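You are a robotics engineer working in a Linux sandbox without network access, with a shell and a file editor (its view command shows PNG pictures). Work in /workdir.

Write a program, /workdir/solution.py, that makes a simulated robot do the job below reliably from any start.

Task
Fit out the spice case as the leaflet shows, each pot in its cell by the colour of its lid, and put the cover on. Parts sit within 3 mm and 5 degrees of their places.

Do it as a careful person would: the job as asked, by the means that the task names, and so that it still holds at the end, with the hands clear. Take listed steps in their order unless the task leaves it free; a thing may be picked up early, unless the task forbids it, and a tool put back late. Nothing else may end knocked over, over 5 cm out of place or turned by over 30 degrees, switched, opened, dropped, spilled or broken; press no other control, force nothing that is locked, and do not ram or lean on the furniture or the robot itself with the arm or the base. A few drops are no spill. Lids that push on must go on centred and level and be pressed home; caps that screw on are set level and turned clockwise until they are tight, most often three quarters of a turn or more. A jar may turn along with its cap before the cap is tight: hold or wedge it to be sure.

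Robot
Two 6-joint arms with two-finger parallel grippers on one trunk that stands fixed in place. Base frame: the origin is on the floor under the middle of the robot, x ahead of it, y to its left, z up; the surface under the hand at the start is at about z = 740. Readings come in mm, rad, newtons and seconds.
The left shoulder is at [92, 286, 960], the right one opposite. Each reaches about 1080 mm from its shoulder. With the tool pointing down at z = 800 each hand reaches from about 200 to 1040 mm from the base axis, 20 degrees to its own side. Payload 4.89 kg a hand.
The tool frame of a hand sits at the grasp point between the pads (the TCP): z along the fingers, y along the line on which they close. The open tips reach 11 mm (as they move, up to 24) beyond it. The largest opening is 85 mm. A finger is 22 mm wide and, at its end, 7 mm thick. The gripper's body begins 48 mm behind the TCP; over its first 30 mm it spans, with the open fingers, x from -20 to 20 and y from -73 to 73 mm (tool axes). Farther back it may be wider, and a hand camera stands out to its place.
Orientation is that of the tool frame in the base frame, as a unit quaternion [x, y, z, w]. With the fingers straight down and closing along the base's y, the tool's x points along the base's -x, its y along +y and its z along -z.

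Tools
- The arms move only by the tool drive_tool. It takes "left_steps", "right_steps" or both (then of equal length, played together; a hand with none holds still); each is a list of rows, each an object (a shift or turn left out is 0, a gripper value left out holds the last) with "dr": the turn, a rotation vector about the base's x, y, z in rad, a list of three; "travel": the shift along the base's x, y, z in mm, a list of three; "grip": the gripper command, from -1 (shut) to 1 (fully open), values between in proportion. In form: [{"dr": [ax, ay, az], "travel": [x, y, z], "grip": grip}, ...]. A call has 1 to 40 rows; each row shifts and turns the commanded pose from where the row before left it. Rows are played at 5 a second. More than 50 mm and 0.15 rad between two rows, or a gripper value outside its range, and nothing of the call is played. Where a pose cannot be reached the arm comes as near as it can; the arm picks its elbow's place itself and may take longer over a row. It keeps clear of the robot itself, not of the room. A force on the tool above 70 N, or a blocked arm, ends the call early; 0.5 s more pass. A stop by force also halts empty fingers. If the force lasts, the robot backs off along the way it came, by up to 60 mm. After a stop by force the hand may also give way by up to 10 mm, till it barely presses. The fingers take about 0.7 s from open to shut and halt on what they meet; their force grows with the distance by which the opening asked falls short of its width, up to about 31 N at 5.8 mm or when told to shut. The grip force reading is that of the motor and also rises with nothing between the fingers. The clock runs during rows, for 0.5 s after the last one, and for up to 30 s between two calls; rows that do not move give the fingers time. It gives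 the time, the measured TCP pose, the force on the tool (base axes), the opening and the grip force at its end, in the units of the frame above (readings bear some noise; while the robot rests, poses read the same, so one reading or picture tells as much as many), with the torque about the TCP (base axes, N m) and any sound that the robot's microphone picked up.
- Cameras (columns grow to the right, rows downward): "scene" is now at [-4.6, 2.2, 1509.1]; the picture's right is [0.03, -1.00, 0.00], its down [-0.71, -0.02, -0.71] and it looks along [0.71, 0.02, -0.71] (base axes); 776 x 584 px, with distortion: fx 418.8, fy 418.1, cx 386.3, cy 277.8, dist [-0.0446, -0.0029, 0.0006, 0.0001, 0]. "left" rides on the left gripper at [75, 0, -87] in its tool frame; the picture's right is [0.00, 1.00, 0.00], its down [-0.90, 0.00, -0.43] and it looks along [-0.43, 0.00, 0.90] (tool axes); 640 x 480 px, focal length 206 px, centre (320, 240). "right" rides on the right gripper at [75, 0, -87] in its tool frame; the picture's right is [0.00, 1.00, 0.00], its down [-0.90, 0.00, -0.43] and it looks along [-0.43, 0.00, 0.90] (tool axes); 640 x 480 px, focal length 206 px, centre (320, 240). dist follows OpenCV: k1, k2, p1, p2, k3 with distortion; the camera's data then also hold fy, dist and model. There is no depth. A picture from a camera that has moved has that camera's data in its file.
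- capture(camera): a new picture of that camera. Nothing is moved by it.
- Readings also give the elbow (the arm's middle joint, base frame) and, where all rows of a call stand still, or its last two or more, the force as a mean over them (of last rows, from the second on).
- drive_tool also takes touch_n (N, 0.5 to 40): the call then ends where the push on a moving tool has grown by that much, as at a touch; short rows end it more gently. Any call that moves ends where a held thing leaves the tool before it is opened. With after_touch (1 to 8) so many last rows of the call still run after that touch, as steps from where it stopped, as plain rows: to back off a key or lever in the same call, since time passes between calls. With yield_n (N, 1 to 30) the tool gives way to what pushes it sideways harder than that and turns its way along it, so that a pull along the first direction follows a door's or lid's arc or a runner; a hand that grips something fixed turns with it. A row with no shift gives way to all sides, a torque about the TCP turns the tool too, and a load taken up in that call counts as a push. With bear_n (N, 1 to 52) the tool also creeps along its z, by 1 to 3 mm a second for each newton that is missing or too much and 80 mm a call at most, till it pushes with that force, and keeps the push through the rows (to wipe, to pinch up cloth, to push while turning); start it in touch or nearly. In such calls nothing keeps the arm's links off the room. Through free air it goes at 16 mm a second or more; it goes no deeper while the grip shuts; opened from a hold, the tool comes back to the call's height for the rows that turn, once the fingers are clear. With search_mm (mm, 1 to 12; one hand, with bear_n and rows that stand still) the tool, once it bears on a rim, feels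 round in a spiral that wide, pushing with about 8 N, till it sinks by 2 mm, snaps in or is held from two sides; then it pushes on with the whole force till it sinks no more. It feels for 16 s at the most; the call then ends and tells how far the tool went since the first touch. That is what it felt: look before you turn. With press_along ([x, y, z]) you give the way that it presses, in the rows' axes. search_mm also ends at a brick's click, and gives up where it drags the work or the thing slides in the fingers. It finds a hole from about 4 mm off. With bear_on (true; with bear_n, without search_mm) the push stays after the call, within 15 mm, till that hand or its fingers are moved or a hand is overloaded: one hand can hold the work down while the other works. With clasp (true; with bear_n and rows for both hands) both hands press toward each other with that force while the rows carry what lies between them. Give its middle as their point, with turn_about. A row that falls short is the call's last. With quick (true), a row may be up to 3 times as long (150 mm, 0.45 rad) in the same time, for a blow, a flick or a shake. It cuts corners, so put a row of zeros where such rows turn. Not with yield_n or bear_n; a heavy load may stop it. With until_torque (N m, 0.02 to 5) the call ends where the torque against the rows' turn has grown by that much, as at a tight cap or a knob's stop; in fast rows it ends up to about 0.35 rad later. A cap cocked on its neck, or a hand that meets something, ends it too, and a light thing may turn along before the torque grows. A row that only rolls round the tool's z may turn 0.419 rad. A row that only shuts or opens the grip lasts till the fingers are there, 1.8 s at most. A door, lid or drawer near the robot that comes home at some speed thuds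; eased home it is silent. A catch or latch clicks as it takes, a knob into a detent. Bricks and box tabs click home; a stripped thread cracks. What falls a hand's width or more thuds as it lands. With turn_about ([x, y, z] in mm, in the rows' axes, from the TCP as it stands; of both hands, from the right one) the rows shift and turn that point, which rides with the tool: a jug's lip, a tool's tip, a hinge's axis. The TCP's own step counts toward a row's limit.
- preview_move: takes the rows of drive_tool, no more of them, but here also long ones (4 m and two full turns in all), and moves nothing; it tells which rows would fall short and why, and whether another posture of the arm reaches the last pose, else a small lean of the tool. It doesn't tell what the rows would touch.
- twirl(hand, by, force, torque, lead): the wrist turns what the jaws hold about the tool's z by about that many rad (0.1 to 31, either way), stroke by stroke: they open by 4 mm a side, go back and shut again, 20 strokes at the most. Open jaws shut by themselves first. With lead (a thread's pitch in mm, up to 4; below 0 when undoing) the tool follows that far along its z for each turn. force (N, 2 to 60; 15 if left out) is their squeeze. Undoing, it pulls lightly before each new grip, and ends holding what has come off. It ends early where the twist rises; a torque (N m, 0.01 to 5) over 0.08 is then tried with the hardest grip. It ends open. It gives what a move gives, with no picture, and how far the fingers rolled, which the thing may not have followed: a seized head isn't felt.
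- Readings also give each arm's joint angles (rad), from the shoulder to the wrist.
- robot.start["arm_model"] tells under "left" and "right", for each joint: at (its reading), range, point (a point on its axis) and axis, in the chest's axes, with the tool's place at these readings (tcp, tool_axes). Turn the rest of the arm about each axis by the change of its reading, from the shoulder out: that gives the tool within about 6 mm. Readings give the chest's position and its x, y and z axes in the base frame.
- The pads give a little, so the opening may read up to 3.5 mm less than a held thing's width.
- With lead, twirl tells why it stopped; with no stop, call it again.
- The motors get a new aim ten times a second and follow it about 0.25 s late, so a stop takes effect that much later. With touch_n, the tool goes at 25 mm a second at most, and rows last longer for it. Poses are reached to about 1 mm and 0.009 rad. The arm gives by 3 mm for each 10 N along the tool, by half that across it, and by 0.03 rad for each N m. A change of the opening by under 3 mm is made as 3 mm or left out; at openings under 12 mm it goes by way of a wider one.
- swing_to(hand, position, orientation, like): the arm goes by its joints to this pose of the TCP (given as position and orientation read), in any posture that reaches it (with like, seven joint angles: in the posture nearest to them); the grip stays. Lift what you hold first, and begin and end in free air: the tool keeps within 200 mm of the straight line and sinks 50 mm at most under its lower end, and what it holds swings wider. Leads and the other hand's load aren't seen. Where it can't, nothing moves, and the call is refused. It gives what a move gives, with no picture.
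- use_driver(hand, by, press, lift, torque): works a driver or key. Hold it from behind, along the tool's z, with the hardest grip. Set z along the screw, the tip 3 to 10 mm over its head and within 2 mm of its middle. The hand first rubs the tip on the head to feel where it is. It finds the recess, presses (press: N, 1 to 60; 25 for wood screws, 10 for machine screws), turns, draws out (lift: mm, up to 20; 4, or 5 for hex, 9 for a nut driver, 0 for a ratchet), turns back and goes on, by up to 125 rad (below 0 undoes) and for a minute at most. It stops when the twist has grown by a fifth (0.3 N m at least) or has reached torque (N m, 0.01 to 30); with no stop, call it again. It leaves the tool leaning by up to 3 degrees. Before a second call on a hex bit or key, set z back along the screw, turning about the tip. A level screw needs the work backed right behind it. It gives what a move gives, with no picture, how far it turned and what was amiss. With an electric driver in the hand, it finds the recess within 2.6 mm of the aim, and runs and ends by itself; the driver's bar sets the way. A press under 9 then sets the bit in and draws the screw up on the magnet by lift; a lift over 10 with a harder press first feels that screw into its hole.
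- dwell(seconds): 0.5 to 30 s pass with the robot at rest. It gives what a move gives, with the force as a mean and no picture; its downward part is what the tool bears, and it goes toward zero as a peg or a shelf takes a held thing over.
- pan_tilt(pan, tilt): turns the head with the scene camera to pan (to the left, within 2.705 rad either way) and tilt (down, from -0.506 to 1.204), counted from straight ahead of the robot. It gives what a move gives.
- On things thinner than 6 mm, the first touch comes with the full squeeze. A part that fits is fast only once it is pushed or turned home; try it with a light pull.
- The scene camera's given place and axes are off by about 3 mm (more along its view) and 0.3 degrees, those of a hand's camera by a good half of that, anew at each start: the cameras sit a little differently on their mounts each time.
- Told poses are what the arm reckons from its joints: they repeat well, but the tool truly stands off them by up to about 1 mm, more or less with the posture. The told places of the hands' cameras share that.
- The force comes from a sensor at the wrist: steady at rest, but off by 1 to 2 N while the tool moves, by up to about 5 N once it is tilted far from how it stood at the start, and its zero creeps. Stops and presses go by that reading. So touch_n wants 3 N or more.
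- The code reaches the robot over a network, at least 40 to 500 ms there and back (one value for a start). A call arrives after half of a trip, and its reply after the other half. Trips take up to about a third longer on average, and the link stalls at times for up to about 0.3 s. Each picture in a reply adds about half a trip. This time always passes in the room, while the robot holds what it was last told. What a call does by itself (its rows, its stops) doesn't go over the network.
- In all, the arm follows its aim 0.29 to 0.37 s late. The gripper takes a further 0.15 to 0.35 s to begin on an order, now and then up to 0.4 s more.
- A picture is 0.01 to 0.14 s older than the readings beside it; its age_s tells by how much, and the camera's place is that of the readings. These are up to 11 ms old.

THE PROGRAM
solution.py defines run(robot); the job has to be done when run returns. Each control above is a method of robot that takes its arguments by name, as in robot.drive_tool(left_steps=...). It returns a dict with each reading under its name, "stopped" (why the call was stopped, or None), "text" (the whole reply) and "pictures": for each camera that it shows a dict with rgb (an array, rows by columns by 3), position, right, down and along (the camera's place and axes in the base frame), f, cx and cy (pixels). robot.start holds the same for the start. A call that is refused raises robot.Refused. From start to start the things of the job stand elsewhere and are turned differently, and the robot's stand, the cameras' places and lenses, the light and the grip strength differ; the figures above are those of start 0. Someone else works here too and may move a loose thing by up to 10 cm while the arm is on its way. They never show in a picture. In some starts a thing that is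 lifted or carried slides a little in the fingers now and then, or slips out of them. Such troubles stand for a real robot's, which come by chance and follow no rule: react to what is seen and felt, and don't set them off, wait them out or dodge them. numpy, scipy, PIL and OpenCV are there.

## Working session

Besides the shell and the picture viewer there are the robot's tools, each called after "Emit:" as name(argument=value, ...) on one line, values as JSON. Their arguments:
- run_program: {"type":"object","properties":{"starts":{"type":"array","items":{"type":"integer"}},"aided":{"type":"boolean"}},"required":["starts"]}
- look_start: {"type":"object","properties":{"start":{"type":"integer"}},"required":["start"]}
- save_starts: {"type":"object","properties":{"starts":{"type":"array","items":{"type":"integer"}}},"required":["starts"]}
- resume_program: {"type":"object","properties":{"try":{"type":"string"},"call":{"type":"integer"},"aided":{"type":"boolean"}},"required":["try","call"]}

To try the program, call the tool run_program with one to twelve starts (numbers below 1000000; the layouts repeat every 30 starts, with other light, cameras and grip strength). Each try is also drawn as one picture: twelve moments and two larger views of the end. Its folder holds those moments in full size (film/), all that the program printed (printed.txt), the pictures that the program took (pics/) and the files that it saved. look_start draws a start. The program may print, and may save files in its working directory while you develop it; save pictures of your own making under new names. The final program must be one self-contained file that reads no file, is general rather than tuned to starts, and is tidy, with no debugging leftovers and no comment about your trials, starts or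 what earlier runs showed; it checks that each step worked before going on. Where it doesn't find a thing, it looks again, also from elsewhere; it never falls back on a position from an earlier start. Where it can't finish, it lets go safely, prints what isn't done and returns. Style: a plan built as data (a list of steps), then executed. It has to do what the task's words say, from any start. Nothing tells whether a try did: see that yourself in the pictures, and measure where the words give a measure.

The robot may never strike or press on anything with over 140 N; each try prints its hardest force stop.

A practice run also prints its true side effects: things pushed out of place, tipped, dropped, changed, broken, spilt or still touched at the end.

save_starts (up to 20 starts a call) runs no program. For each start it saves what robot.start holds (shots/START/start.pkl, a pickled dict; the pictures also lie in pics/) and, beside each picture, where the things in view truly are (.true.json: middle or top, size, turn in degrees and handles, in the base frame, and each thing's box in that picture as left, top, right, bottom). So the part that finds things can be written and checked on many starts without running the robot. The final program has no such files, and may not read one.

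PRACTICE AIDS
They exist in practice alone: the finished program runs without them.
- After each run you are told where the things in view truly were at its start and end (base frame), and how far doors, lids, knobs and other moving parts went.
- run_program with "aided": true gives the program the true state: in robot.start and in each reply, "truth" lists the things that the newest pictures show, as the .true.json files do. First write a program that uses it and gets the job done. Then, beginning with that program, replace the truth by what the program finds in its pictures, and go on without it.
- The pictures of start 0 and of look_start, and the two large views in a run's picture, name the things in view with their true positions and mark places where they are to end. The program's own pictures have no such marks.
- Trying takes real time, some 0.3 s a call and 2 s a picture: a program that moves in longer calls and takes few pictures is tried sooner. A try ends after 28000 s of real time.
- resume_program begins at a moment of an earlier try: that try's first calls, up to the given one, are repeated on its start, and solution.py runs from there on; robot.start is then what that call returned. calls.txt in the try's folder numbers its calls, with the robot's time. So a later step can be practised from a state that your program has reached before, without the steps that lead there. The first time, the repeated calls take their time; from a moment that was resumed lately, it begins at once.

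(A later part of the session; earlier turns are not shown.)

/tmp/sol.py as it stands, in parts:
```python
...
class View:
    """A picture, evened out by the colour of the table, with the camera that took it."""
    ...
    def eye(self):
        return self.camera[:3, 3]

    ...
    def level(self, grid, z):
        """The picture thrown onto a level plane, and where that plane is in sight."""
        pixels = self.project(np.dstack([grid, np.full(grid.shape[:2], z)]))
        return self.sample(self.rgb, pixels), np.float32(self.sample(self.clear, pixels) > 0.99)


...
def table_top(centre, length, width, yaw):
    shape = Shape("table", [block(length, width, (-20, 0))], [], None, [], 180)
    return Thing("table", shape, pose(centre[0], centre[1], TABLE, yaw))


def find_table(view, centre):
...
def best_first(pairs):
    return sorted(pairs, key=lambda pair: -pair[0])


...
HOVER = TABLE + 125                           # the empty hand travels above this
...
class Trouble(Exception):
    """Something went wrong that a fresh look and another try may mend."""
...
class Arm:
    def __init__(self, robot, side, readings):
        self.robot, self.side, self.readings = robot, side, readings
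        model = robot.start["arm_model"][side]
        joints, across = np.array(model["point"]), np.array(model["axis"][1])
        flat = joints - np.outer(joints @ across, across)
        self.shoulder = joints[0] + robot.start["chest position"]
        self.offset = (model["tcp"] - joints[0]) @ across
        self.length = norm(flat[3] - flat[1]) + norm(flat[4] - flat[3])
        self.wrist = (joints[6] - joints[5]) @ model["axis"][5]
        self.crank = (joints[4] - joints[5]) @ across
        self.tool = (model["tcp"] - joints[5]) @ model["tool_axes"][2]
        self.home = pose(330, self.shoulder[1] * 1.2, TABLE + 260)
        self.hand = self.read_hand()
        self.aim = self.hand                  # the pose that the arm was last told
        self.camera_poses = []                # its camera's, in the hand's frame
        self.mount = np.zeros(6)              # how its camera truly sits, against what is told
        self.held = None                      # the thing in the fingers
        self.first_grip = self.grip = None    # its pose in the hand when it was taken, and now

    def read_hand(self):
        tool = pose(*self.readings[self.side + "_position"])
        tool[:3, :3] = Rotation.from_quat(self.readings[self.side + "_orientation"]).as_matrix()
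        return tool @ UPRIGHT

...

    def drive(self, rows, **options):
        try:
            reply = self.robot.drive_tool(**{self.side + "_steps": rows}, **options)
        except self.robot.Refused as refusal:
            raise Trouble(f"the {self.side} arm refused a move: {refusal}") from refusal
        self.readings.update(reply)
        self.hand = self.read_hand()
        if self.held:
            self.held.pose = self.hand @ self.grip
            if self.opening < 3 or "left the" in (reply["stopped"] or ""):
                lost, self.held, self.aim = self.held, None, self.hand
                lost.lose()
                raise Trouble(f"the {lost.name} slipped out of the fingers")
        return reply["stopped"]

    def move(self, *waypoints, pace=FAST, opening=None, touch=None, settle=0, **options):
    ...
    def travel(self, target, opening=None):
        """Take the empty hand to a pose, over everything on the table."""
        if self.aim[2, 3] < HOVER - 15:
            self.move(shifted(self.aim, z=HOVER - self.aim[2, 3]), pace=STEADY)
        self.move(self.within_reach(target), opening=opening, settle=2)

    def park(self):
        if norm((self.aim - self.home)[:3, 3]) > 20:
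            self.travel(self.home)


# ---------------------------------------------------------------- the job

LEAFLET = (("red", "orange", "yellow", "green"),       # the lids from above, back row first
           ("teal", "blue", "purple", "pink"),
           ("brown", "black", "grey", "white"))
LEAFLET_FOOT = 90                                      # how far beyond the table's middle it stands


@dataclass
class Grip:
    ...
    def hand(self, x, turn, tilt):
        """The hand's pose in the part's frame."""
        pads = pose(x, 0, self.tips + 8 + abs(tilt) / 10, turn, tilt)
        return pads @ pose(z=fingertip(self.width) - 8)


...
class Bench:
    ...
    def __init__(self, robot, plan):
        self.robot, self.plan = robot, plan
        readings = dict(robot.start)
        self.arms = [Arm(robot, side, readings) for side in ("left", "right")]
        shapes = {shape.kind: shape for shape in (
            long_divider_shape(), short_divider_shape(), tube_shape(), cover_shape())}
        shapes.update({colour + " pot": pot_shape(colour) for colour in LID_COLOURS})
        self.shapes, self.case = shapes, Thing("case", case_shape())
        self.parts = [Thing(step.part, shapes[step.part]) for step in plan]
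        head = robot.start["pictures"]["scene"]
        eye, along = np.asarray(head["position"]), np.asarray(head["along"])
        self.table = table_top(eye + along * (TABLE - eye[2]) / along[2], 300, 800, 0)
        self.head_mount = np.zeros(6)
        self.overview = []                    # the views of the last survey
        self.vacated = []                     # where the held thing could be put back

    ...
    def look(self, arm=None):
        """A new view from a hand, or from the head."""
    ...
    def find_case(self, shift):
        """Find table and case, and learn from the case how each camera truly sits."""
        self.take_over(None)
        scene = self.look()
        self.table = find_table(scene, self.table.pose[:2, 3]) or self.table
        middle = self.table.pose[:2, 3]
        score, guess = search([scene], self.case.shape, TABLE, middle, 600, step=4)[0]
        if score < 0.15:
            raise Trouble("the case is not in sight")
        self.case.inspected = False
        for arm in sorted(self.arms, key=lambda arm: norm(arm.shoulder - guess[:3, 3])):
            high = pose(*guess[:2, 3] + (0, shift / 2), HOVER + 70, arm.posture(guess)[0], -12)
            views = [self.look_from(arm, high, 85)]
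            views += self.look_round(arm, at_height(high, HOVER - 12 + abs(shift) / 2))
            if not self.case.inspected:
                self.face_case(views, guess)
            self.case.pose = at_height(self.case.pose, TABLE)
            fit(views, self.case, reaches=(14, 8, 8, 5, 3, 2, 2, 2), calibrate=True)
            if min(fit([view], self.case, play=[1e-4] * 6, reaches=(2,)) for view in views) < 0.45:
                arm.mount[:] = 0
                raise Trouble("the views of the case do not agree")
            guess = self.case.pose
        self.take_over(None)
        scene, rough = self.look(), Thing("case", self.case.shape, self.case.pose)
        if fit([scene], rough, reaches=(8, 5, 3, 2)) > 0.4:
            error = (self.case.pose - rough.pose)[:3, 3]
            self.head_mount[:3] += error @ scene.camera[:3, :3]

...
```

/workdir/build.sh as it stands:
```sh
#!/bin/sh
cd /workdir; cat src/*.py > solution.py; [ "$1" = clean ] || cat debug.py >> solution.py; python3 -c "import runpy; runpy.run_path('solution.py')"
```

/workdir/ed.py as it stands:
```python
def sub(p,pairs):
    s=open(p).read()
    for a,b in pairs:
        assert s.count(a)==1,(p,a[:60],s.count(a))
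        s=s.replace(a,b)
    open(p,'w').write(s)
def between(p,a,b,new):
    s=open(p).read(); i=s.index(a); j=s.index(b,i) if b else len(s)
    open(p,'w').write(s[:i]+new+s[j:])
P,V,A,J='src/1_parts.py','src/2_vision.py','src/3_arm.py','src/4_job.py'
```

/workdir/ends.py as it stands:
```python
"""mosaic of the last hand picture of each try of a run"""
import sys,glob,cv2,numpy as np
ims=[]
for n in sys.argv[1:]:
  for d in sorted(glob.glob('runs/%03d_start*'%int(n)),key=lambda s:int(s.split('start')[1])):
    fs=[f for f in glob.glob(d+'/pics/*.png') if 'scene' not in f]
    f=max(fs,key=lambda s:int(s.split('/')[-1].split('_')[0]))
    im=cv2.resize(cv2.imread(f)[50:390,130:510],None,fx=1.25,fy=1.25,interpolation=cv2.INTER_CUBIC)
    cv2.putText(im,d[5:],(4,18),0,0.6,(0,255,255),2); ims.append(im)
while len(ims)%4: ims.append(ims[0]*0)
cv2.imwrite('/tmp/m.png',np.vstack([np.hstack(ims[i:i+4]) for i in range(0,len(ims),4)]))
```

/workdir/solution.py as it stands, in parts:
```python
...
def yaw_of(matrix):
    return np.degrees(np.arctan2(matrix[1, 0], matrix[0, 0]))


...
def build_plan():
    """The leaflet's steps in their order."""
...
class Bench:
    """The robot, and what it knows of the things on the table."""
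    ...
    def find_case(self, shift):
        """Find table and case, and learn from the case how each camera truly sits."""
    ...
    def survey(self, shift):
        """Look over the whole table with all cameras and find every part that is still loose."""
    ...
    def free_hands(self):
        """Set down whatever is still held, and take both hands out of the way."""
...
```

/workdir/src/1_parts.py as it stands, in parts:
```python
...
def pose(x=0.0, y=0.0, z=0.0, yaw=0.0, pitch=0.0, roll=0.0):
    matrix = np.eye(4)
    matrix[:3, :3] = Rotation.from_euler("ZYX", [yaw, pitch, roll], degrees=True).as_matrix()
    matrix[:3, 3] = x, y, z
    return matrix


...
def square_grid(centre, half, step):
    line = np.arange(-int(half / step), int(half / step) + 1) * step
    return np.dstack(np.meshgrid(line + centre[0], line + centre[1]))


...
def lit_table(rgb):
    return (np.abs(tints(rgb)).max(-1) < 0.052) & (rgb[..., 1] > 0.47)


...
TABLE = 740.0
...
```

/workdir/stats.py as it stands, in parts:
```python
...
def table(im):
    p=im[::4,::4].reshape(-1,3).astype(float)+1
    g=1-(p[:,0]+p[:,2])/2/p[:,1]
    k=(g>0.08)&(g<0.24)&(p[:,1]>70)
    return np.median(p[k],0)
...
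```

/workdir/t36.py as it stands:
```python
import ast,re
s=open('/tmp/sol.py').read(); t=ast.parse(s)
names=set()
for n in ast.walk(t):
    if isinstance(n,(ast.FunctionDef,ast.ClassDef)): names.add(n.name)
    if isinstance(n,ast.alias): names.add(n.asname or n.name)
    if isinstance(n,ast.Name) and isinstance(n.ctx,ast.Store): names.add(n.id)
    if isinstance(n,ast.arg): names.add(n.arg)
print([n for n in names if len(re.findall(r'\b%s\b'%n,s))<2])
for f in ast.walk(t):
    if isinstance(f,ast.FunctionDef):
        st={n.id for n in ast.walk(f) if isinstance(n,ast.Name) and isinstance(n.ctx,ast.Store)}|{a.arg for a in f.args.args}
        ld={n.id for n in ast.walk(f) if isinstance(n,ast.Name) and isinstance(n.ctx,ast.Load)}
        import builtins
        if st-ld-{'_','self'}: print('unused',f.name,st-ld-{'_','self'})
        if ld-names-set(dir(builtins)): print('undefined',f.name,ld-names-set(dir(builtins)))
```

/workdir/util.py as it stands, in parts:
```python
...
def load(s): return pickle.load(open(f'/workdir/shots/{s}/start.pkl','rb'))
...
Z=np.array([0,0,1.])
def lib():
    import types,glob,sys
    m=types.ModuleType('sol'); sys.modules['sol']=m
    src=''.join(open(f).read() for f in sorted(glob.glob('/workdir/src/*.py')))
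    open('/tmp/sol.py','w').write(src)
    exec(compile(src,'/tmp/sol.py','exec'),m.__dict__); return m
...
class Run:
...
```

View /tmp/m.png

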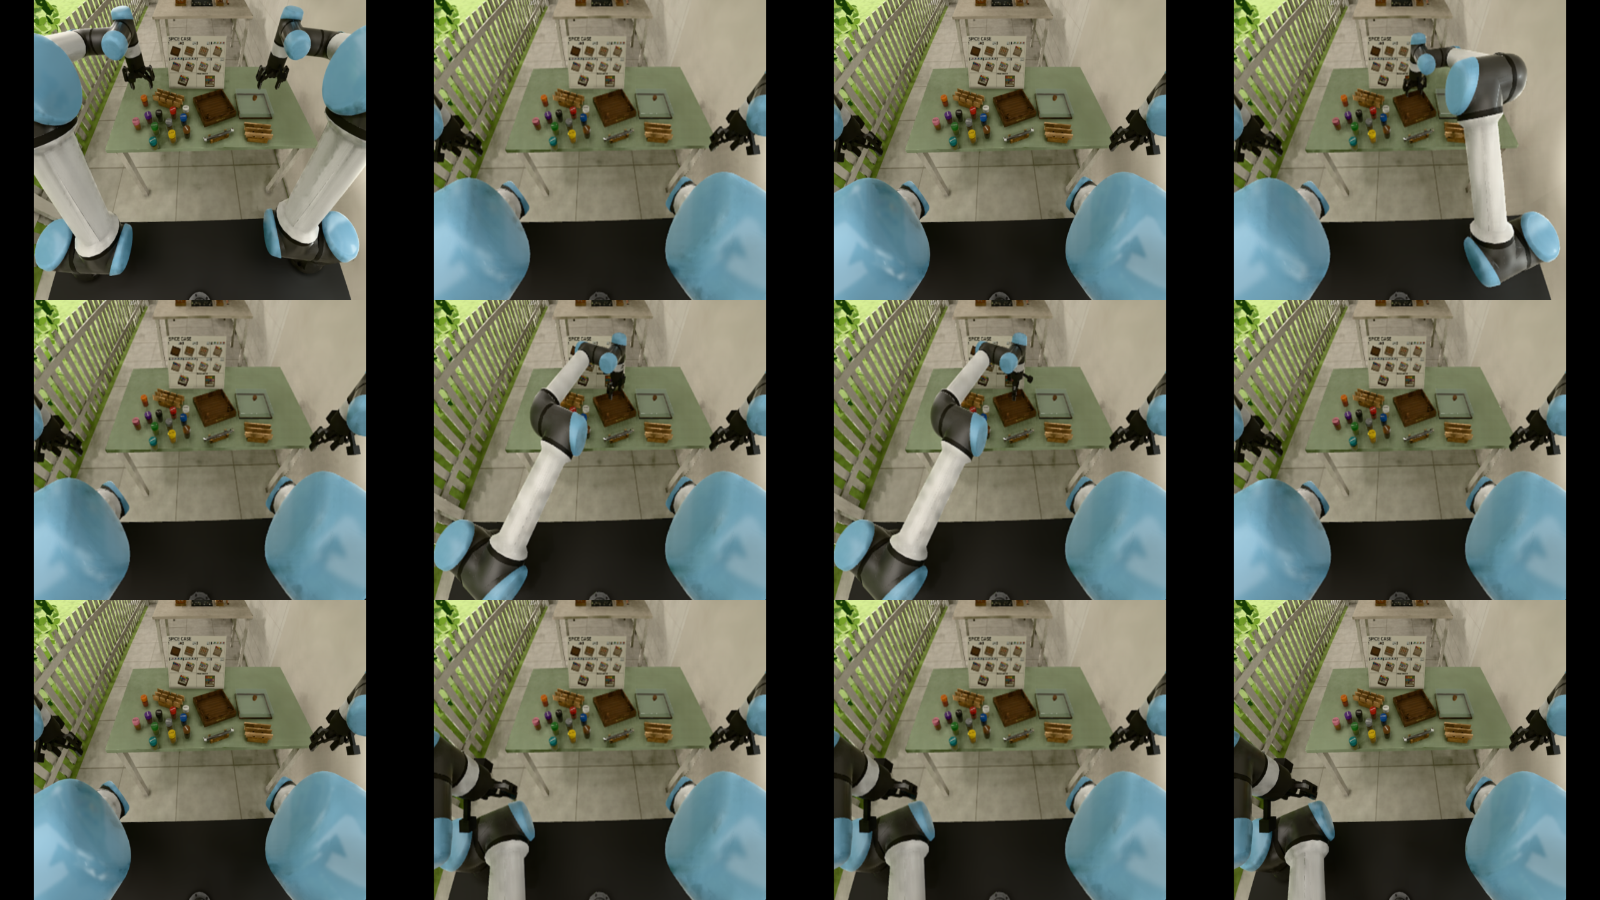

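```bash
cd /workdir && sed -n '/^class View/,/^def stencils/p;/^def find_table/,/^def slot_dark/p' src/2_vision.py | sed -n '1,42p;74,92p'; grep -n -A7 '^def bare_table' src/1_parts.py; grep -n 'TABLE_' src/1_parts.py; python3 -c "
import json;print(json.load(open('runs/042_start25/pics/004_scene.json')))" | cut -c1-500; ls shots | wc -l
```

```text
class View:
    """A picture, evened out by the colour of the table, with the camera that took it."""

    def __init__(self, picture, table, mount, opening=None):
        self.told = np.eye(4)
        self.told[:3] = np.array([picture[k] for k in ("right", "down", "along", "position")]).T
        self.mount = mount
        self.focal = np.array([picture["f"], picture.get("fy", picture["f"])])
        self.centre = np.array([picture["cx"], picture["cy"]])
        self.distortion = picture.get("dist")
        rgb = np.asarray(picture["rgb"], np.float32)
        self.clear = np.ones(rgb.shape[:2], np.float32)
        if opening is not None:
            share = (opening - 8) / 77
            half = GRIPPER_SHUT + (GRIPPER_OPEN - GRIPPER_SHUT) * (share, share ** 3)
            for side in (-1, 1):
                cv2.fillPoly(self.clear, [np.int32(half * (side, 1) + (self.centre[0], 0))], 0)
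        self.rgb = rgb / self.table_colour(rgb, table)

    def table_colour(self, rgb, table):
        rows, columns = (5 * index for index in np.nonzero(self.clear[::5, ::5]))
        flat = (np.column_stack([columns, rows]) - self.centre) / self.focal
        rays = np.column_stack([flat, np.ones(len(flat))]) @ self.camera[:3, :3].T
        spots = self.eye + rays * (TABLE - self.eye[2]) / np.minimum(rays[:, 2:], -1e-3)
        pixels = rgb[rows, columns] + 1
        green = 1 - (pixels[:, 0] + pixels[:, 2]) / (2 * pixels[:, 1])
        bare = (table.covers(spots) & (green > 0.06) & (green < 0.26)
                & (pixels[:, 1] > 70) & (pixels[:, 0] < 1.08 * pixels[:, 1]))
        return np.median(pixels[bare] if bare.sum() > 50 else pixels, 0)

    @property
    def camera(self):
        return self.told @ nudge(self.mount)

    @property
    def eye(self):
        return self.camera[:3, 3]

    def project(self, points):
        local = apply(inv(self.camera), points)
        flat = np.clip(local[..., :2] / np.maximum(local[..., 2:], 1e-3), -1.8, 1.8)
        if self.distortion is not None:


def stencils(patch, half, step):
def find_table(view, centre):
    grid = square_grid(centre, 900, 5)
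    rgb, seen = view.level(grid, TABLE)
    bare = np.uint8(lit_table(cv2.blur(rgb, (3, 3))) * seen)
    bare = cv2.morphologyEx(bare, cv2.MORPH_OPEN, np.ones((4, 4), np.uint8))
    labels = cv2.connectedComponents(bare)[1]
    middle = labels[(np.abs(grid - centre) < (120, 450)).all(-1)]
    spots = grid[np.isin(labels, middle[middle > 0])]
    if len(spots) < 2000:
        return None
    middle, (length, width), yaw = cv2.minAreaRect(np.float32(spots))
    return table_top(middle, length, width, yaw)


def slot_darkness(views, case_pose):
212:def bare_table(rgb):
213-    """The table top, also in the shade, where it is a deeper green."""
214-    deeper = -tints(rgb).min(-1) - 0.35 * ramp(rgb[..., 1], 1.0, 0.5)
215-    return (ramp(tints(rgb).max(-1), 0.09, 0.05) * ramp(deeper, 0.14, 0.07)
216-            * ramp(rgb[..., 1], 0.2, 0.3))
217-
218-
219-def unlike_table(rgb):
{'position': [-12.3, -1.6, 1497.7], 'right': [-0.0221, -0.9998, 0.0], 'down': [-0.8024, 0.0177, -0.5965], 'along': [0.5963, -0.0132, -0.8026], 'f': 364.4, 'cx': 386.3, 'cy': 277.8, 'fy': 363.8, 'dist': [-0.0446, -0.0029, 0.0006, 0.0001, 0], 'model': 'radial', 'age_s': 0.023}
20
```

```bash
cd /workdir && grep -n -A4 '^def lit_table\|^def tints' src/1_parts.py; cat > t56.py <<'E'
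"""table finding on the first head picture (arms parked) of every start"""
import util,glob,json,cv2,sys,numpy as np
S=util.lib()
def load(f):
    p=json.load(open(f[:-4]+'.json')); p['rgb']=cv2.imread(f)[...,::-1]; return p
def starts():
    D={}
    for d in sorted(glob.glob('runs/0*_start*')):
        fs=sorted(glob.glob(d+'/pics/00[1-9]_scene.png'))
        if fs and glob.glob(d+'/pics/000_scene.png'): D[int(d.split('start')[1])]=fs[0]
    return sorted(D.items())
if __name__=='__main__':
  out=[]
  for s,f in starts():
    p=load(f); eye,al=np.array(p['position']),np.array(p['along'])
    t=S.table_top(eye+al*(740-eye[2])/al[2],300,800,0); v=S.View(p,t,np.zeros(6)); r=S.find_table(v,t.pose[:2,3])
    out.append('%d: g%.0f %s'%(s,t.pose[0,3],r and '%.0f,%.0f %.0fx%.0f'%(*r.pose[:2,3],*sorted(2*r.shape.extent))))
  print('; '.join(out))
E
python3 t56.py
```

```text
204:def tints(rgb):
205-    return rgb[..., ::2] / (rgb[..., 1:2] + 1e-3) - 1
206-
207-
208:def lit_table(rgb):
209-    return (np.abs(tints(rgb)).max(-1) < 0.052) & (rgb[..., 1] > 0.47)
210-
211-
212-def bare_table(rgb):
0: g767 882,53 740x1300; 3: g729 871,-97 735x1290; 8: g749 913,-95 727x1289; 10: g686 829,-88 735x1295; 13: g669 784,-139 730x1290; 14: g727 927,-44 740x1285; 15: g683 783,1 730x1295; 16: g781 931,56 740x1305; 17: g719 874,-102 745x1302; 18: g664 829,-42 730x1290; 19: g724 834,-92 740x1285; 20: g1047 872,-40 740x1290; 21: g641 823,-138 725x1290; 22: g688 814,-101 725x1285; 23: g624 789,-90 740x1300; 24: g705 830,-142 736x1294; 25: g551 416,-119 190x650; 26: g682 835,-46 745x1295; 27: g706 868,-149 725x1280; 28: g666 819,-143 725x1285; 29: g655 813,8 725x1290; 30: g1009 864,68 720x1285; 31: g589 779,-140 720x1280; 32: g615 730,-42 720x1285; 33: g701 883,-88 745x1300; 34: g706 866,-147 724x1281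; 35: g772 930,-92 745x1295; 36: g1020 933,45 745x1240; 37: g724 874,-48 738x1295; 38: g1020 932,-93 741x1295; 39: g683 833,-90 740x1290; 40: g680 832,-84 745x1295; 41: g709 834,9 740x1300; 42: g600 733,-141 735x1300; 43: g644 784,-128 740x1295; 44: g763 941,-53 755x1305; 45: g680 770,8 730x1290; 46: g762 927,58 740x1295; 47: g908 875,-96 735x1285; 48: g687 834,-41 735x1285; 49: g672 832,-88 740x1295; 60: g741 870,63 734x1298; 61: g610 770,-142 720x1280; 62: g616 726,-39 735x1301; 63: g718 893,-103 750x1300; 64: g729 892,-137 752x1311; 65: g771 926,-100 740x1285; 66: g820 925,8 740x1300; 67: g987 865,-42 725x1290; 68: g984 919,-92 730x1280; 69: g664 821,-91 735x1290; 70: g693 823,-101 736x1299; 71: g905 825,15 730x1290; 72: g603 720,-143 725x1285; 73: g643 777,-146 735x1299; 74: g769 934,-46 750x1300; 75: g673 783,5 728x1292; 76: g912 929,56 745x1305; 77: g1048 876,-98 732x1294; 78: g684 827,-52 735x1290; 79: g676 827,-90 740x1292; 90: g994 881,57 738x1300; 91: g644 781,-139 735x1295; 92: g605 738,-35 743x1303; 93: g733 876,-91 735x1285; 94: g716 864,-139 719x1285; 95: g1055 920,-94 730x1280; 96: g1117 907,3 720x1285; 97: g761 856,-44 717x1269; 98: g759 922,-106 735x1290
```

```bash
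cd /workdir && cat > /tmp/e.py <<'E'
from ed import *
sub(V,[('''def find_table(view, centre):
    grid = square_grid(centre, 900, 5)
    rgb, seen = view.level(grid, TABLE)
    bare = np.uint8(lit_table(cv2.blur(rgb, (3, 3))) * seen)
    bare = cv2.morphologyEx(bare, cv2.MORPH_OPEN, np.ones((4, 4), np.uint8))
    labels = cv2.connectedComponents(bare)[1]
    middle = labels[(np.abs(grid - centre) < (120, 450)).all(-1)]
    spots = grid[np.isin(labels, middle[middle > 0])]
    if len(spots) < 2000:
        return None
    middle, (length, width), yaw = cv2.minAreaRect(np.float32(spots))
    return table_top(middle, length, width, yaw)
''','''def find_table(picture, mount):
    """The stretch of even colour before the robot that comes nearest to the table's size."""
    found = [(-250, None)]
    for centre in product(range(550, 1200, 150), [0]):
        grid = square_grid(centre, 900, 5)
        rgb, seen = View(picture, table_top(centre, 300, 800, 0), mount).level(grid, TABLE)
        bare = np.uint8(lit_table(cv2.blur(rgb, (3, 3))) * seen)
        bare = cv2.morphologyEx(bare, cv2.MORPH_OPEN, np.ones((4, 4), np.uint8))
        labels = cv2.connectedComponents(bare)[1]
        near = labels[(np.abs(grid - centre) < (120, 450)).all(-1)]
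        spots = grid[np.isin(labels, near[near > 0])]
        if len(spots):
            middle, size, yaw = cv2.minAreaRect(np.float32(spots))
            found.append((-norm(np.sort(size) - TABLE_SIZE), table_top(middle, *size, yaw)))
    return best_first(found)[0][1]
''')])
sub(J,[('''        head = robot.start["pictures"]["scene"]
        eye, along = np.asarray(head["position"]), np.asarray(head["along"])
        self.table = table_top(eye + along * (TABLE - eye[2]) / along[2], 300, 800, 0)
''','''        self.table = None
'''),
('''        scene = self.look()
        self.table = find_table(scene, self.table.pose[:2, 3]) or self.table
        middle = self.table.pose[:2, 3]
''','''        if shift:
            self.robot.pan_tilt(pan=shift / 400, tilt=0.75)
        picture = self.robot.capture(camera="scene")["pictures"]["scene"]
        self.table = find_table(picture, self.head_mount)
        if not self.table:
            raise Trouble("the table is not in sight")
        scene, middle = View(picture, self.table, self.head_mount), self.table.pose[:2, 3]
''')])
sub(A,[('''    def park(self):
        if norm((self.aim - self.home)[:3, 3]) > 20:
            self.travel(self.home)
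''','''    def park(self):
        """Take the hand home; if it is stuck high in the air, by way of its joints."""
        try:
            if norm((self.aim - self.home)[:3, 3]) > 20:
                self.travel(self.home)
        except Trouble:
            if self.hand[2, 3] < HOVER + 50:
                raise
            self.order(self.robot.swing_to, hand=self.side, position=self.home[:3, 3].tolist(),
                       orientation=[0, 1, 0, 0],
                       like=list(self.robot.start[self.side + "_joint angles"]))
            self.aim = self.hand
'''),
('''    def drive(self, rows, **options):
        try:
            reply = self.robot.drive_tool(**{self.side + "_steps": rows}, **options)
''','''    def order(self, control, **arguments):
        try:
            reply = control(**arguments)
'''),
('''        self.hand = self.read_hand()
        if self.held:
            self.held.pose = self.hand @ self.grip
            if self.opening < 3 or "left the" in (reply["stopped"] or ""):
''','''        self.hand = self.read_hand()
        return reply["stopped"]

    def drive(self, rows, **options):
        stopped = self.order(self.robot.drive_tool, **{self.side + "_steps": rows}, **options)
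        if self.held:
            self.held.pose = self.hand @ self.grip
            if self.opening < 3 or "left the" in (stopped or ""):
'''),
('''out of the fingers")
        return reply["stopped"]
''','''out of the fingers")
        return stopped
''')])
E
PYTHONPATH=. python3 /tmp/e.py; grep -n '^TABLE' src/1_parts.py; grep -n 'table' debug.py util.py | cut -c1-160
```

```text
275:TABLE = 740.0
debug.py:16:        table=(b.table.pose[:2,3],*(2*b.table.shape.solids[0].half[:2]),yaw_of(b.table.pose)),head=b.head_mount.copy())
debug.py:75:    yield; _log('case',_p(s.case.pose),'table',_p(s.table.pose),s.table.shape.solids[0].half[:2],'mounts',[(a.mount*[1,1,1,1e3,1e3,1e3]) for a in s.
util.py:63:    b.table=S.table_top(*st['table']); b.head_mount[:]=st['head']
```

```bash
cd /workdir && sed -i 's/^TABLE = 740.0$/TABLE, TABLE_SIZE = 740.0, (730, 1290)/' src/1_parts.py && sed -n 272,280p src/1_parts.py && sed -i 's/        table=(b.table.pose\[:2,3\]/        table=b.table and (b.table.pose[:2,3]/' debug.py && sed -i "s/b.table=S.table_top(\*st\['table'\])/b.table=S.table_top(*(st['table'] or ((830,0),300,800,0)))/" util.py && python3 - <<'E'
import t56,numpy as np,time
S=t56.S; Z={}; t=time.time()
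for s,f in t56.starts():
    r=S.find_table(t56.load(f),np.zeros(6)); Z[s]=r and [*r.pose[:2,3],*sorted(2*r.shape.extent)]
print(len(Z),[s for s in Z if not Z[s]],'%.2fs each'%((time.time()-t)/len(Z))); A=np.array([z for z in Z.values() if z]); print(A.min(0).round(),A.max(0).round(),np.round(Z[25]))
print('spread per layout',max(np.ptp([Z[s][:2] for s in Z if s%30==k],axis=0).max() for k in range(30)))
E
grep -nE '.{101,}' src/*.py; python3 t36.py
```

```text
# ---------------------------------------------------------------- the parts
# A part's frame lies in the middle of its foot, with x along its length and z up.

TABLE, TABLE_SIZE = 740.0, (730, 1290)
FLOOR, RIM, LINER = 8.0, 36.0, 44.0           # heights of the case's floor, outer wall and liner
LONG_SLOTS, SHORT_SLOTS = (47.5, -5.5, -58.5), (-53.0, 0.0, 53.0)
CELL_ROWS, CELL_COLUMNS = (74.0, 21.0, -32.0), (-79.5, -26.5, 26.5, 79.5)
TUBE_ROW, CRADLE = -79.5, 39.0
RACK, REST = 18.0, 12.0                       # how high racks and rest hold dividers and tube
70 [] 0.17s each
[ 722. -148.  723. 1276.] [ 940.   68.  755. 1310.] [ 872.  -94.  733. 1291.]
spread per layout 27.50006103515625
[]
undefined run {'trouble'}
undefined order {'refusal'}
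undefined see_through {'trouble'}
```

```bash
cd /workdir && ./build.sh clean && python3 - <<'E'
import util
s=util.Run('39:98').L[0][2]
keep={k:s[k] for k in ('arm_model','chest position','left_joint angles','right_joint angles')}
open('solution.py','a').write('''
def run(robot):
    robot.start.update(%r)
    b=Bench(robot,build_plan())
    print('stuck at',b.arms[0].hand[:3,3].round())
    b.free_hands(); print('home',b.arms[0].hand.round(3)[:3].tolist(),b.arms[0].readings['left_joint angles'])
    for shift in (20,-90):
        b.find_case(shift); b.survey(shift)
        print(shift,b.table.pose[:2,3].round(),b.case.pose[:2,3].round(1),round(yaw_of(b.case.pose),1),b.head_mount.round(1),len(b.things),[p.name for p in b.parts if p.pose is None or p.is_stray])
'''%keep)
E
```

```text
(no output)
```

Emit:
resume_program(try="042_start25", call=28, aided=true)

```text
start 25: the program ran to its end; ended at 223 s after 74 calls; force stops 0; side effects: none; picture: runs/043_start25/film.png
truly, at the start (base frame, mm): spice case middle [794.0, -120.0, 766.0], turned -70.0 degrees; long divider middle [828.0, 207.0, 776.0], turned -112.0 degrees; long divider middle [857.0, 195.0, 776.0], turned -112.0 degrees; long divider middle [887.0, 183.0, 776.0], turned -112.0 degrees; short divider middle [561.0, -365.0, 776.0], turned -97.0 degrees; short divider middle [592.0, -369.0, 776.0], turned -97.0 degrees; short divider middle [624.0, -373.0, 776.0], turned -97.0 degrees; paprika pot middle [731.0, 150.0, 773.0], turned -62.0 degrees; saffron pot middle [838.0, 359.0, 773.0], turned 129.0 degrees; turmeric pot middle [567.0, 144.0, 773.0], turned -74.0 degrees; cardamom pot middle [620.0, 252.0, 773.0], turned -83.0 degrees; fennel pot middle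 [527.0, 247.0, 773.0], turned 120.0 degrees; juniper pot middle [677.0, 81.0, 773.0], turned -88.0 degrees; sumac pot middle [699.0, 306.0, 773.0], turned -156.0 degrees; mace pot middle [657.0, 373.0, 773.0], turned 94.0 degrees; clove pot middle [594.0, 59.0, 773.0], turned -146.0 degrees
truly, at the end (base frame, mm): spice case middle [794.0, -120.0, 766.0], turned -70.0 degrees; long divider middle [828.0, 207.0, 776.0], turned -112.0 degrees; long divider middle [857.0, 195.0, 776.0], turned -112.0 degrees; long divider middle [887.0, 183.0, 776.0], turned -112.0 degrees; short divider middle [561.0, -365.0, 776.0], turned -97.0 degrees; short divider middle [592.0, -369.0, 776.0], turned -97.0 degrees; short divider middle [624.0, -373.0, 776.0], turned -97.0 degrees; paprika pot middle [731.0, 150.0, 773.0], turned -62.0 degrees; saffron pot middle [838.0, 359.0, 773.0], turned 129.0 degrees; turmeric pot middle [567.0, 144.0, 773.0], turned -74.0 degrees; cardamom pot middle [620.0, 252.0, 773.0], turned -83.0 degrees; fennel pot middle [527.0, 247.0, 773.0], turned 120.0 degrees; juniper pot middle [677.0, 81.0, 773.0], turned -88.0 degrees; sumac pot middle [699.0, 306.0, 773.0], turned -156.0 degrees; mace pot middle [657.0, 373.0, 773.0], turned 94.0 degrees; clove pot middle [594.0, 59.0, 773.0], turned -146.0 degrees
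stuck at [ 174.  307. 1030.]
home [[1.0, 0.004, 0.004, 329.9], [-0.004, 1.0, 0.002, 503.8], [-0.004, -0.002, 1.0, 999.8]] [-0.792, -0.586, 0.0, 2.342, 1.751, 1.573, -0.798]
20 [870. -95.] [ 793.5 -120. ] -70.2 [-0.   0.5 -0.4  0.   0.   0. ] 21 []
-90 [872. -95.] [ 793.2 -119.5] -70.2 [ 0.8  0.5 -0.3  0.   0.   0. ] 21 []
```

```bash
cd /workdir && ./build.sh clean && wc -l solution.py && tail -30 solution.py && python3 ends.py 42
```

```text
2146 solution.py
    def see_through(self, step):
        """Carry a step out; after any trouble look over the table anew, from elsewhere."""
        for shift in (0, 20, -60, 60, -20, 90, -90, 40, -40, 10):
            try:
                if shift or not self.overview or not self.in_reach():
                    self.free_hands()
                    if not self.overview:
                        self.find_case(shift)
                    self.survey(shift)
                if not self.in_reach() and (way := self.plan_draw()):
                    self.draw_case(*way)
                self.carry_out(step)
                return True
            except Trouble as trouble:
                print(f"Trouble with the {step.part}: {trouble}.")
        return False


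def run(robot):
    plan = build_plan()
    bench = Bench(robot, plan)
    undone = list(dropwhile(bench.see_through, plan))
    try:
        bench.free_hands()
    except Trouble as trouble:
        print(f"The hands are not clear: {trouble}.")
    if undone:
        print("Not done:", ", ".join(step.part for step in undone))
    else:
        print("The case is fitted out and covered.")
```

View /tmp/m.png

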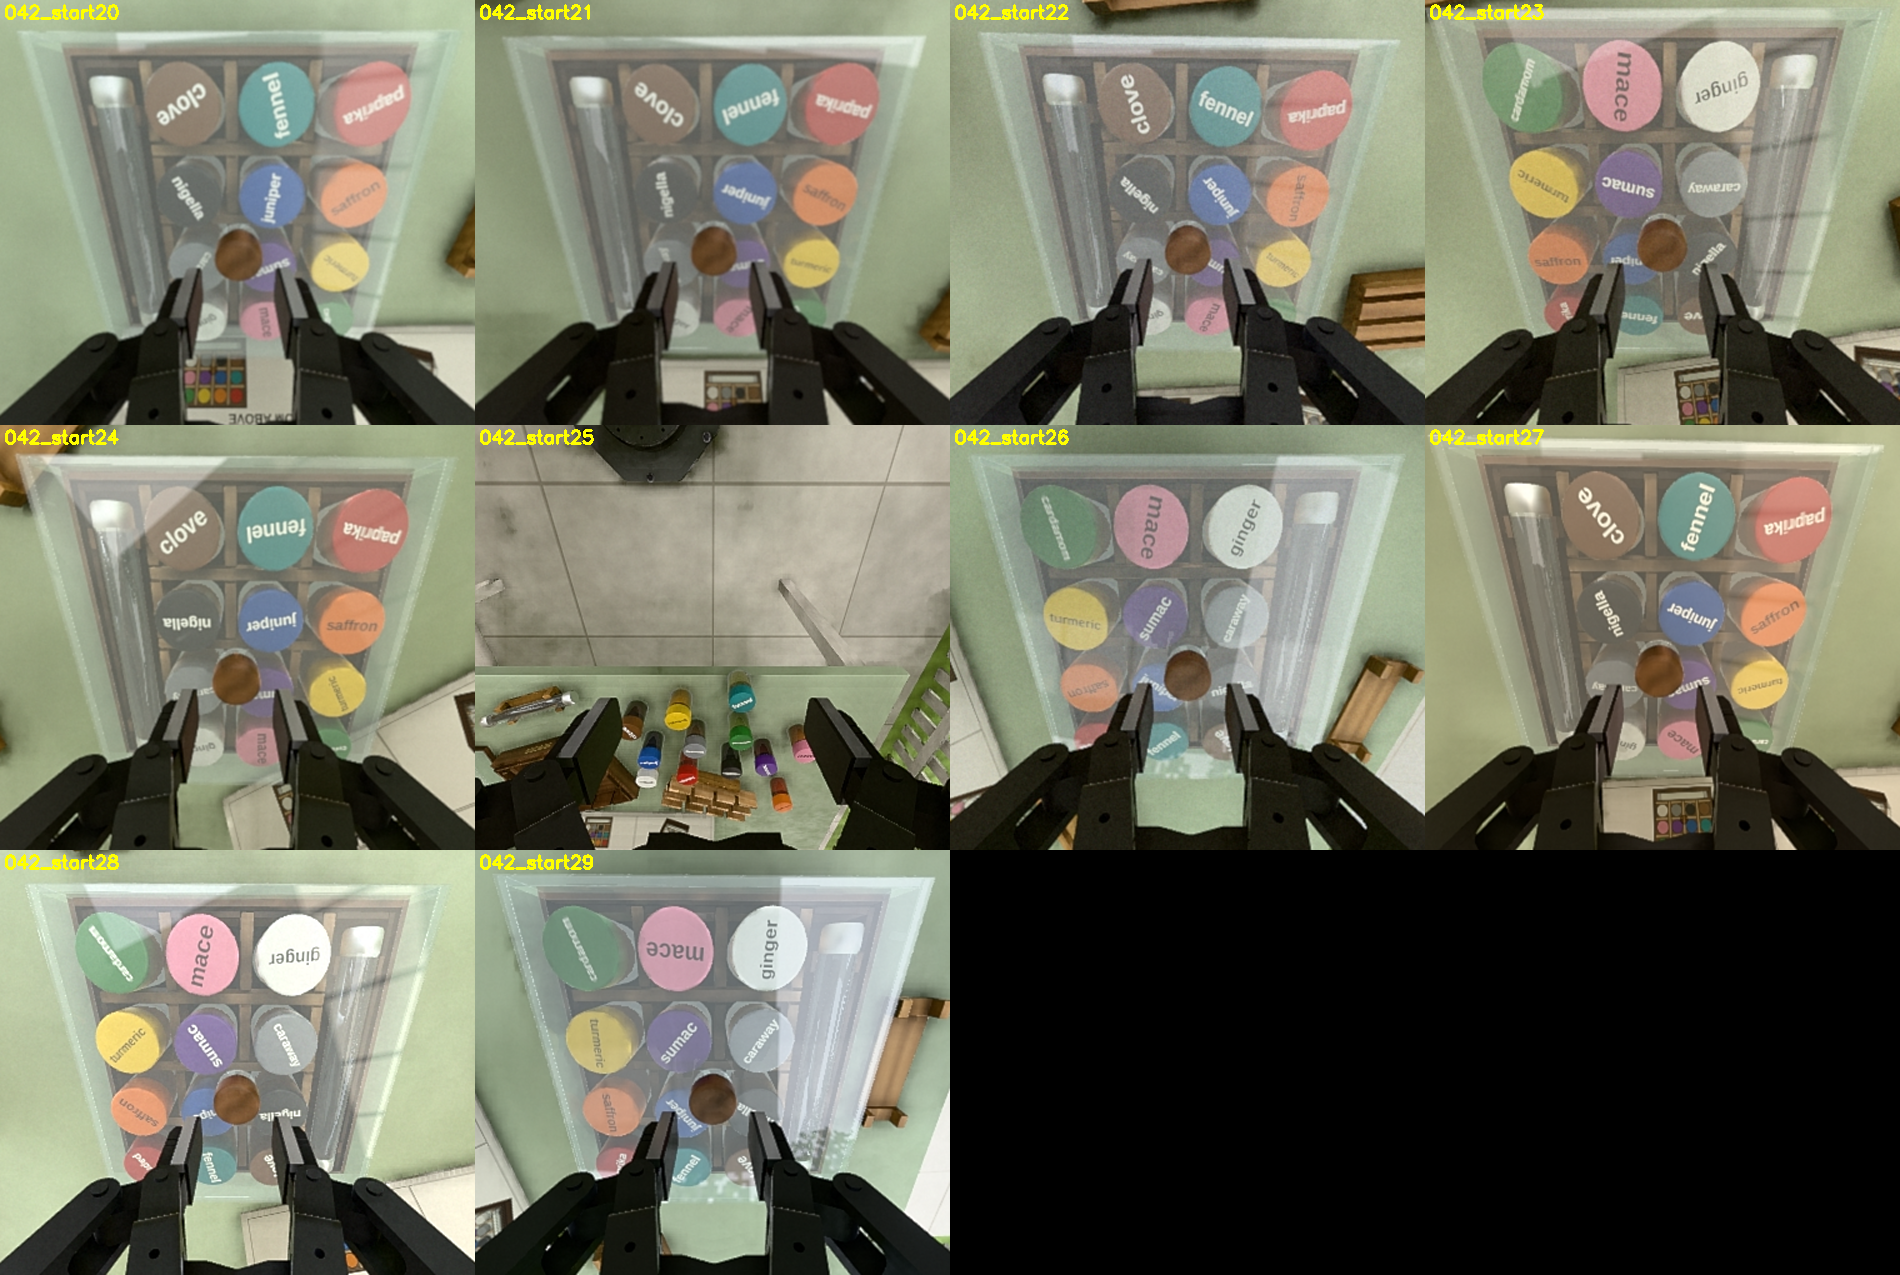

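```bash
cd /workdir && cat ends.py && ls && ls runs 2>/dev/null | tail
```

```text
"""mosaic of the last hand picture of each try of a run"""
import sys,glob,cv2,numpy as np
ims=[]
for n in sys.argv[1:]:
  for d in sorted(glob.glob('runs/%03d_start*'%int(n)),key=lambda s:int(s.split('start')[1])):
    fs=[f for f in glob.glob(d+'/pics/*.png') if 'scene' not in f]
    f=max(fs,key=lambda s:int(s.split('/')[-1].split('_')[0]))
    im=cv2.resize(cv2.imread(f)[50:390,130:510],None,fx=1.25,fy=1.25,interpolation=cv2.INTER_CUBIC)
    cv2.putText(im,d[5:],(4,18),0,0.6,(0,255,255),2); ims.append(im)
while len(ims)%4: ims.append(ims[0]*0)
cv2.imwrite('/tmp/m.png',np.vstack([np.hstack(ims[i:i+4]) for i in range(0,len(ims),4)]))
__pycache__
base_explore.py
build.sh
clean_v1.py
debug.py
ed.py
ends.py
lg.sh
mk.py
mont.py
moved.py
pics
runs
shots
show.py
solution.py
src
start0
stats.py
sum.py
t1.py
t10.py
t11.py
t12.py
t13.py
t14.py
t15.py
t16.py
t17.py
t18.py
t19.py
t2.py
t20.py
t21.py
t22.py
t23.py
t24.py
t25.py
t26.py
t27.py
t28.py
t29.py
t3.py
t30.py
t31.py
t32.py
t33.py
t34.py
t35.py
t36.py
t37.py
t38.py
t39.py
t4.py
t40.py
t41.py
t42.py
t43.py
t44.py
t45.py
t46.py
t47.py
t48.py
t49.py
t5.py
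t50.py
t51.py
t52.py
t53.py
t54.py
t55.py
t56.py
t6.py
t7.py
t8.py
t9.py
test.py
util.py
042_start21
042_start22
042_start23
042_start24
042_start25
042_start26
042_start27
042_start28
042_start29
043_start25
```

```bash
cd /workdir && cat runs/042_start27/printed.txt; ls runs/042_start27 runs/042_start27/pics | head -150 | tr '\n' ' '; echo; tail -80 runs/042_start27/calls.txt
```

```text
Trouble with the tube: the fingers met something on their way.
Trouble with the tube: the fingers met something on their way.
The case is fitted out and covered.
runs/042_start27: calls.txt film film.png pics printed.txt solution.py  runs/042_start27/pics: 000_left.json 000_left.png 000_right.json 000_right.png 000_scene.json 000_scene.png 004_scene.json 004_scene.png 006_right.json 006_right.png 009_right.json 009_right.png 011_right.json 011_right.png 014_right.json 014_right.png 019_left.json 019_left.png 021_left.json 021_left.png 024_left.json 024_left.png 026_left.json 026_left.png 029_scene.json 029_scene.png 031_left.json 031_left.png 034_left.json 034_left.png 036_left.json 036_left.png 040_right.json 040_right.png 043_right.json 043_right.png 045_right.json 045_right.png 048_scene.json 048_scene.png 051_left.json 051_left.png 053_left.json 053_left.png 056_left.json 056_left.png 064_left.json 064_left.png 070_left.json 070_left.png 077_left.json 077_left.png 079_left.json 079_left.png 081_left.json 081_left.png 086_left.json 086_left.png 088_left.json 088_left.png 091_left.json 091_left.png 093_left.json 093_left.png 101_left.json 101_left.png 106_left.json 106_left.png 116_left.json 116_left.png 118_left.json 118_left.png 120_left.json 120_left.png 125_left.json 125_left.png 127_left.json 127_left.png 129_left.json 129_left.png 131_left.json 131_left.png 138_left.json 138_left.png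 148_right.json 148_right.png 155_right.json 155_right.png 160_right.json 160_right.png 168_right.json 168_right.png 170_right.json 170_right.png 172_right.json 172_right.png 177_right.json 177_right.png 182_right.json 182_right.png 192_right.json 192_right.png 194_right.json 194_right.png 196_right.json 196_right.png 201_right.json 201_right.png 203_right.json 203_right.png 205_right.json 205_right.png 207_right.json 207_right.png 214_right.json 214_right.png 220_right.json 220_right.png 230_right.json 230_right.png 233_right.json 233_right.png 235_right.json 235_right.png 237_right.json 237_right.png 244_right.json 244_right.png 249_right.json 249_right.png 259_right.json 259_right.png 261_right.json 261_right.png 263_right.json 263_right.png 265_right.json 265_right.png 272_right.json 272_right.png 277_right.json 
543 1059.8 s capture
544 1062.2 s drive_tool
545 1062.4 s capture
546 1064.6 s drive_tool
547 1064.8 s capture
548 1067.8 s drive_tool
549 1070.6 s drive_tool
550 1070.7 s capture
551 1073.2 s drive_tool
552 1073.3 s capture
553 1075.5 s drive_tool
554 1075.7 s capture
555 1078.3 s drive_tool
556 1078.5 s capture
557 1090.4 s drive_tool
558 1090.6 s capture
559 1095.0 s drive_tool
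560 1095.2 s capture
561 1099.6 s drive_tool
562 1099.8 s capture
563 1108.4 s drive_tool
564 1108.5 s capture
565 1110.1 s drive_tool
566 1110.3 s capture
567 1114.5 s drive_tool
568 1119.5 s drive_tool
569 1119.6 s capture
570 1121.1 s drive_tool
571 1124.6 s drive_tool
572 1126.2 s drive_tool
573 1128.5 s drive_tool
574 1133.9 s drive_tool
575 1134.0 s capture
576 1135.2 s drive_tool
577 1139.4 s drive_tool
578 1141.1 s drive_tool
579 1142.5 s drive_tool
580 1145.2 s drive_tool
581 1149.8 s drive_tool
582 1154.0 s drive_tool
583 1154.1 s capture
584 1155.7 s drive_tool
585 1155.9 s capture
586 1160.1 s drive_tool
587 1160.2 s capture
588 1161.8 s drive_tool
589 1165.4 s drive_tool
590 1166.8 s drive_tool
591 1169.3 s drive_tool
592 1173.5 s drive_tool
593 1173.6 s capture
594 1175.1 s drive_tool
595 1179.0 s drive_tool
596 1180.4 s drive_tool
597 1181.5 s drive_tool
598 1181.7 s capture
599 1183.7 s drive_tool
600 1185.4 s drive_tool
601 1187.8 s drive_tool
602 1189.2 s drive_tool
603 1191.3 s drive_tool
604 1191.5 s capture
605 1194.1 s drive_tool
606 1194.2 s capture
607 1195.8 s drive_tool
608 1197.9 s drive_tool
609 1199.5 s drive_tool
610 1202.0 s drive_tool
611 1207.2 s drive_tool
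612 1207.3 s capture
613 1209.0 s drive_tool
614 1211.2 s drive_tool
615 1212.9 s drive_tool
616 1214.7 s drive_tool
617 1216.5 s drive_tool
618 1218.5 s drive_tool
619 1219.9 s drive_tool
620 1221.7 s drive_tool
621 1221.8 s capture
622 1225.8 s drive_tool
```

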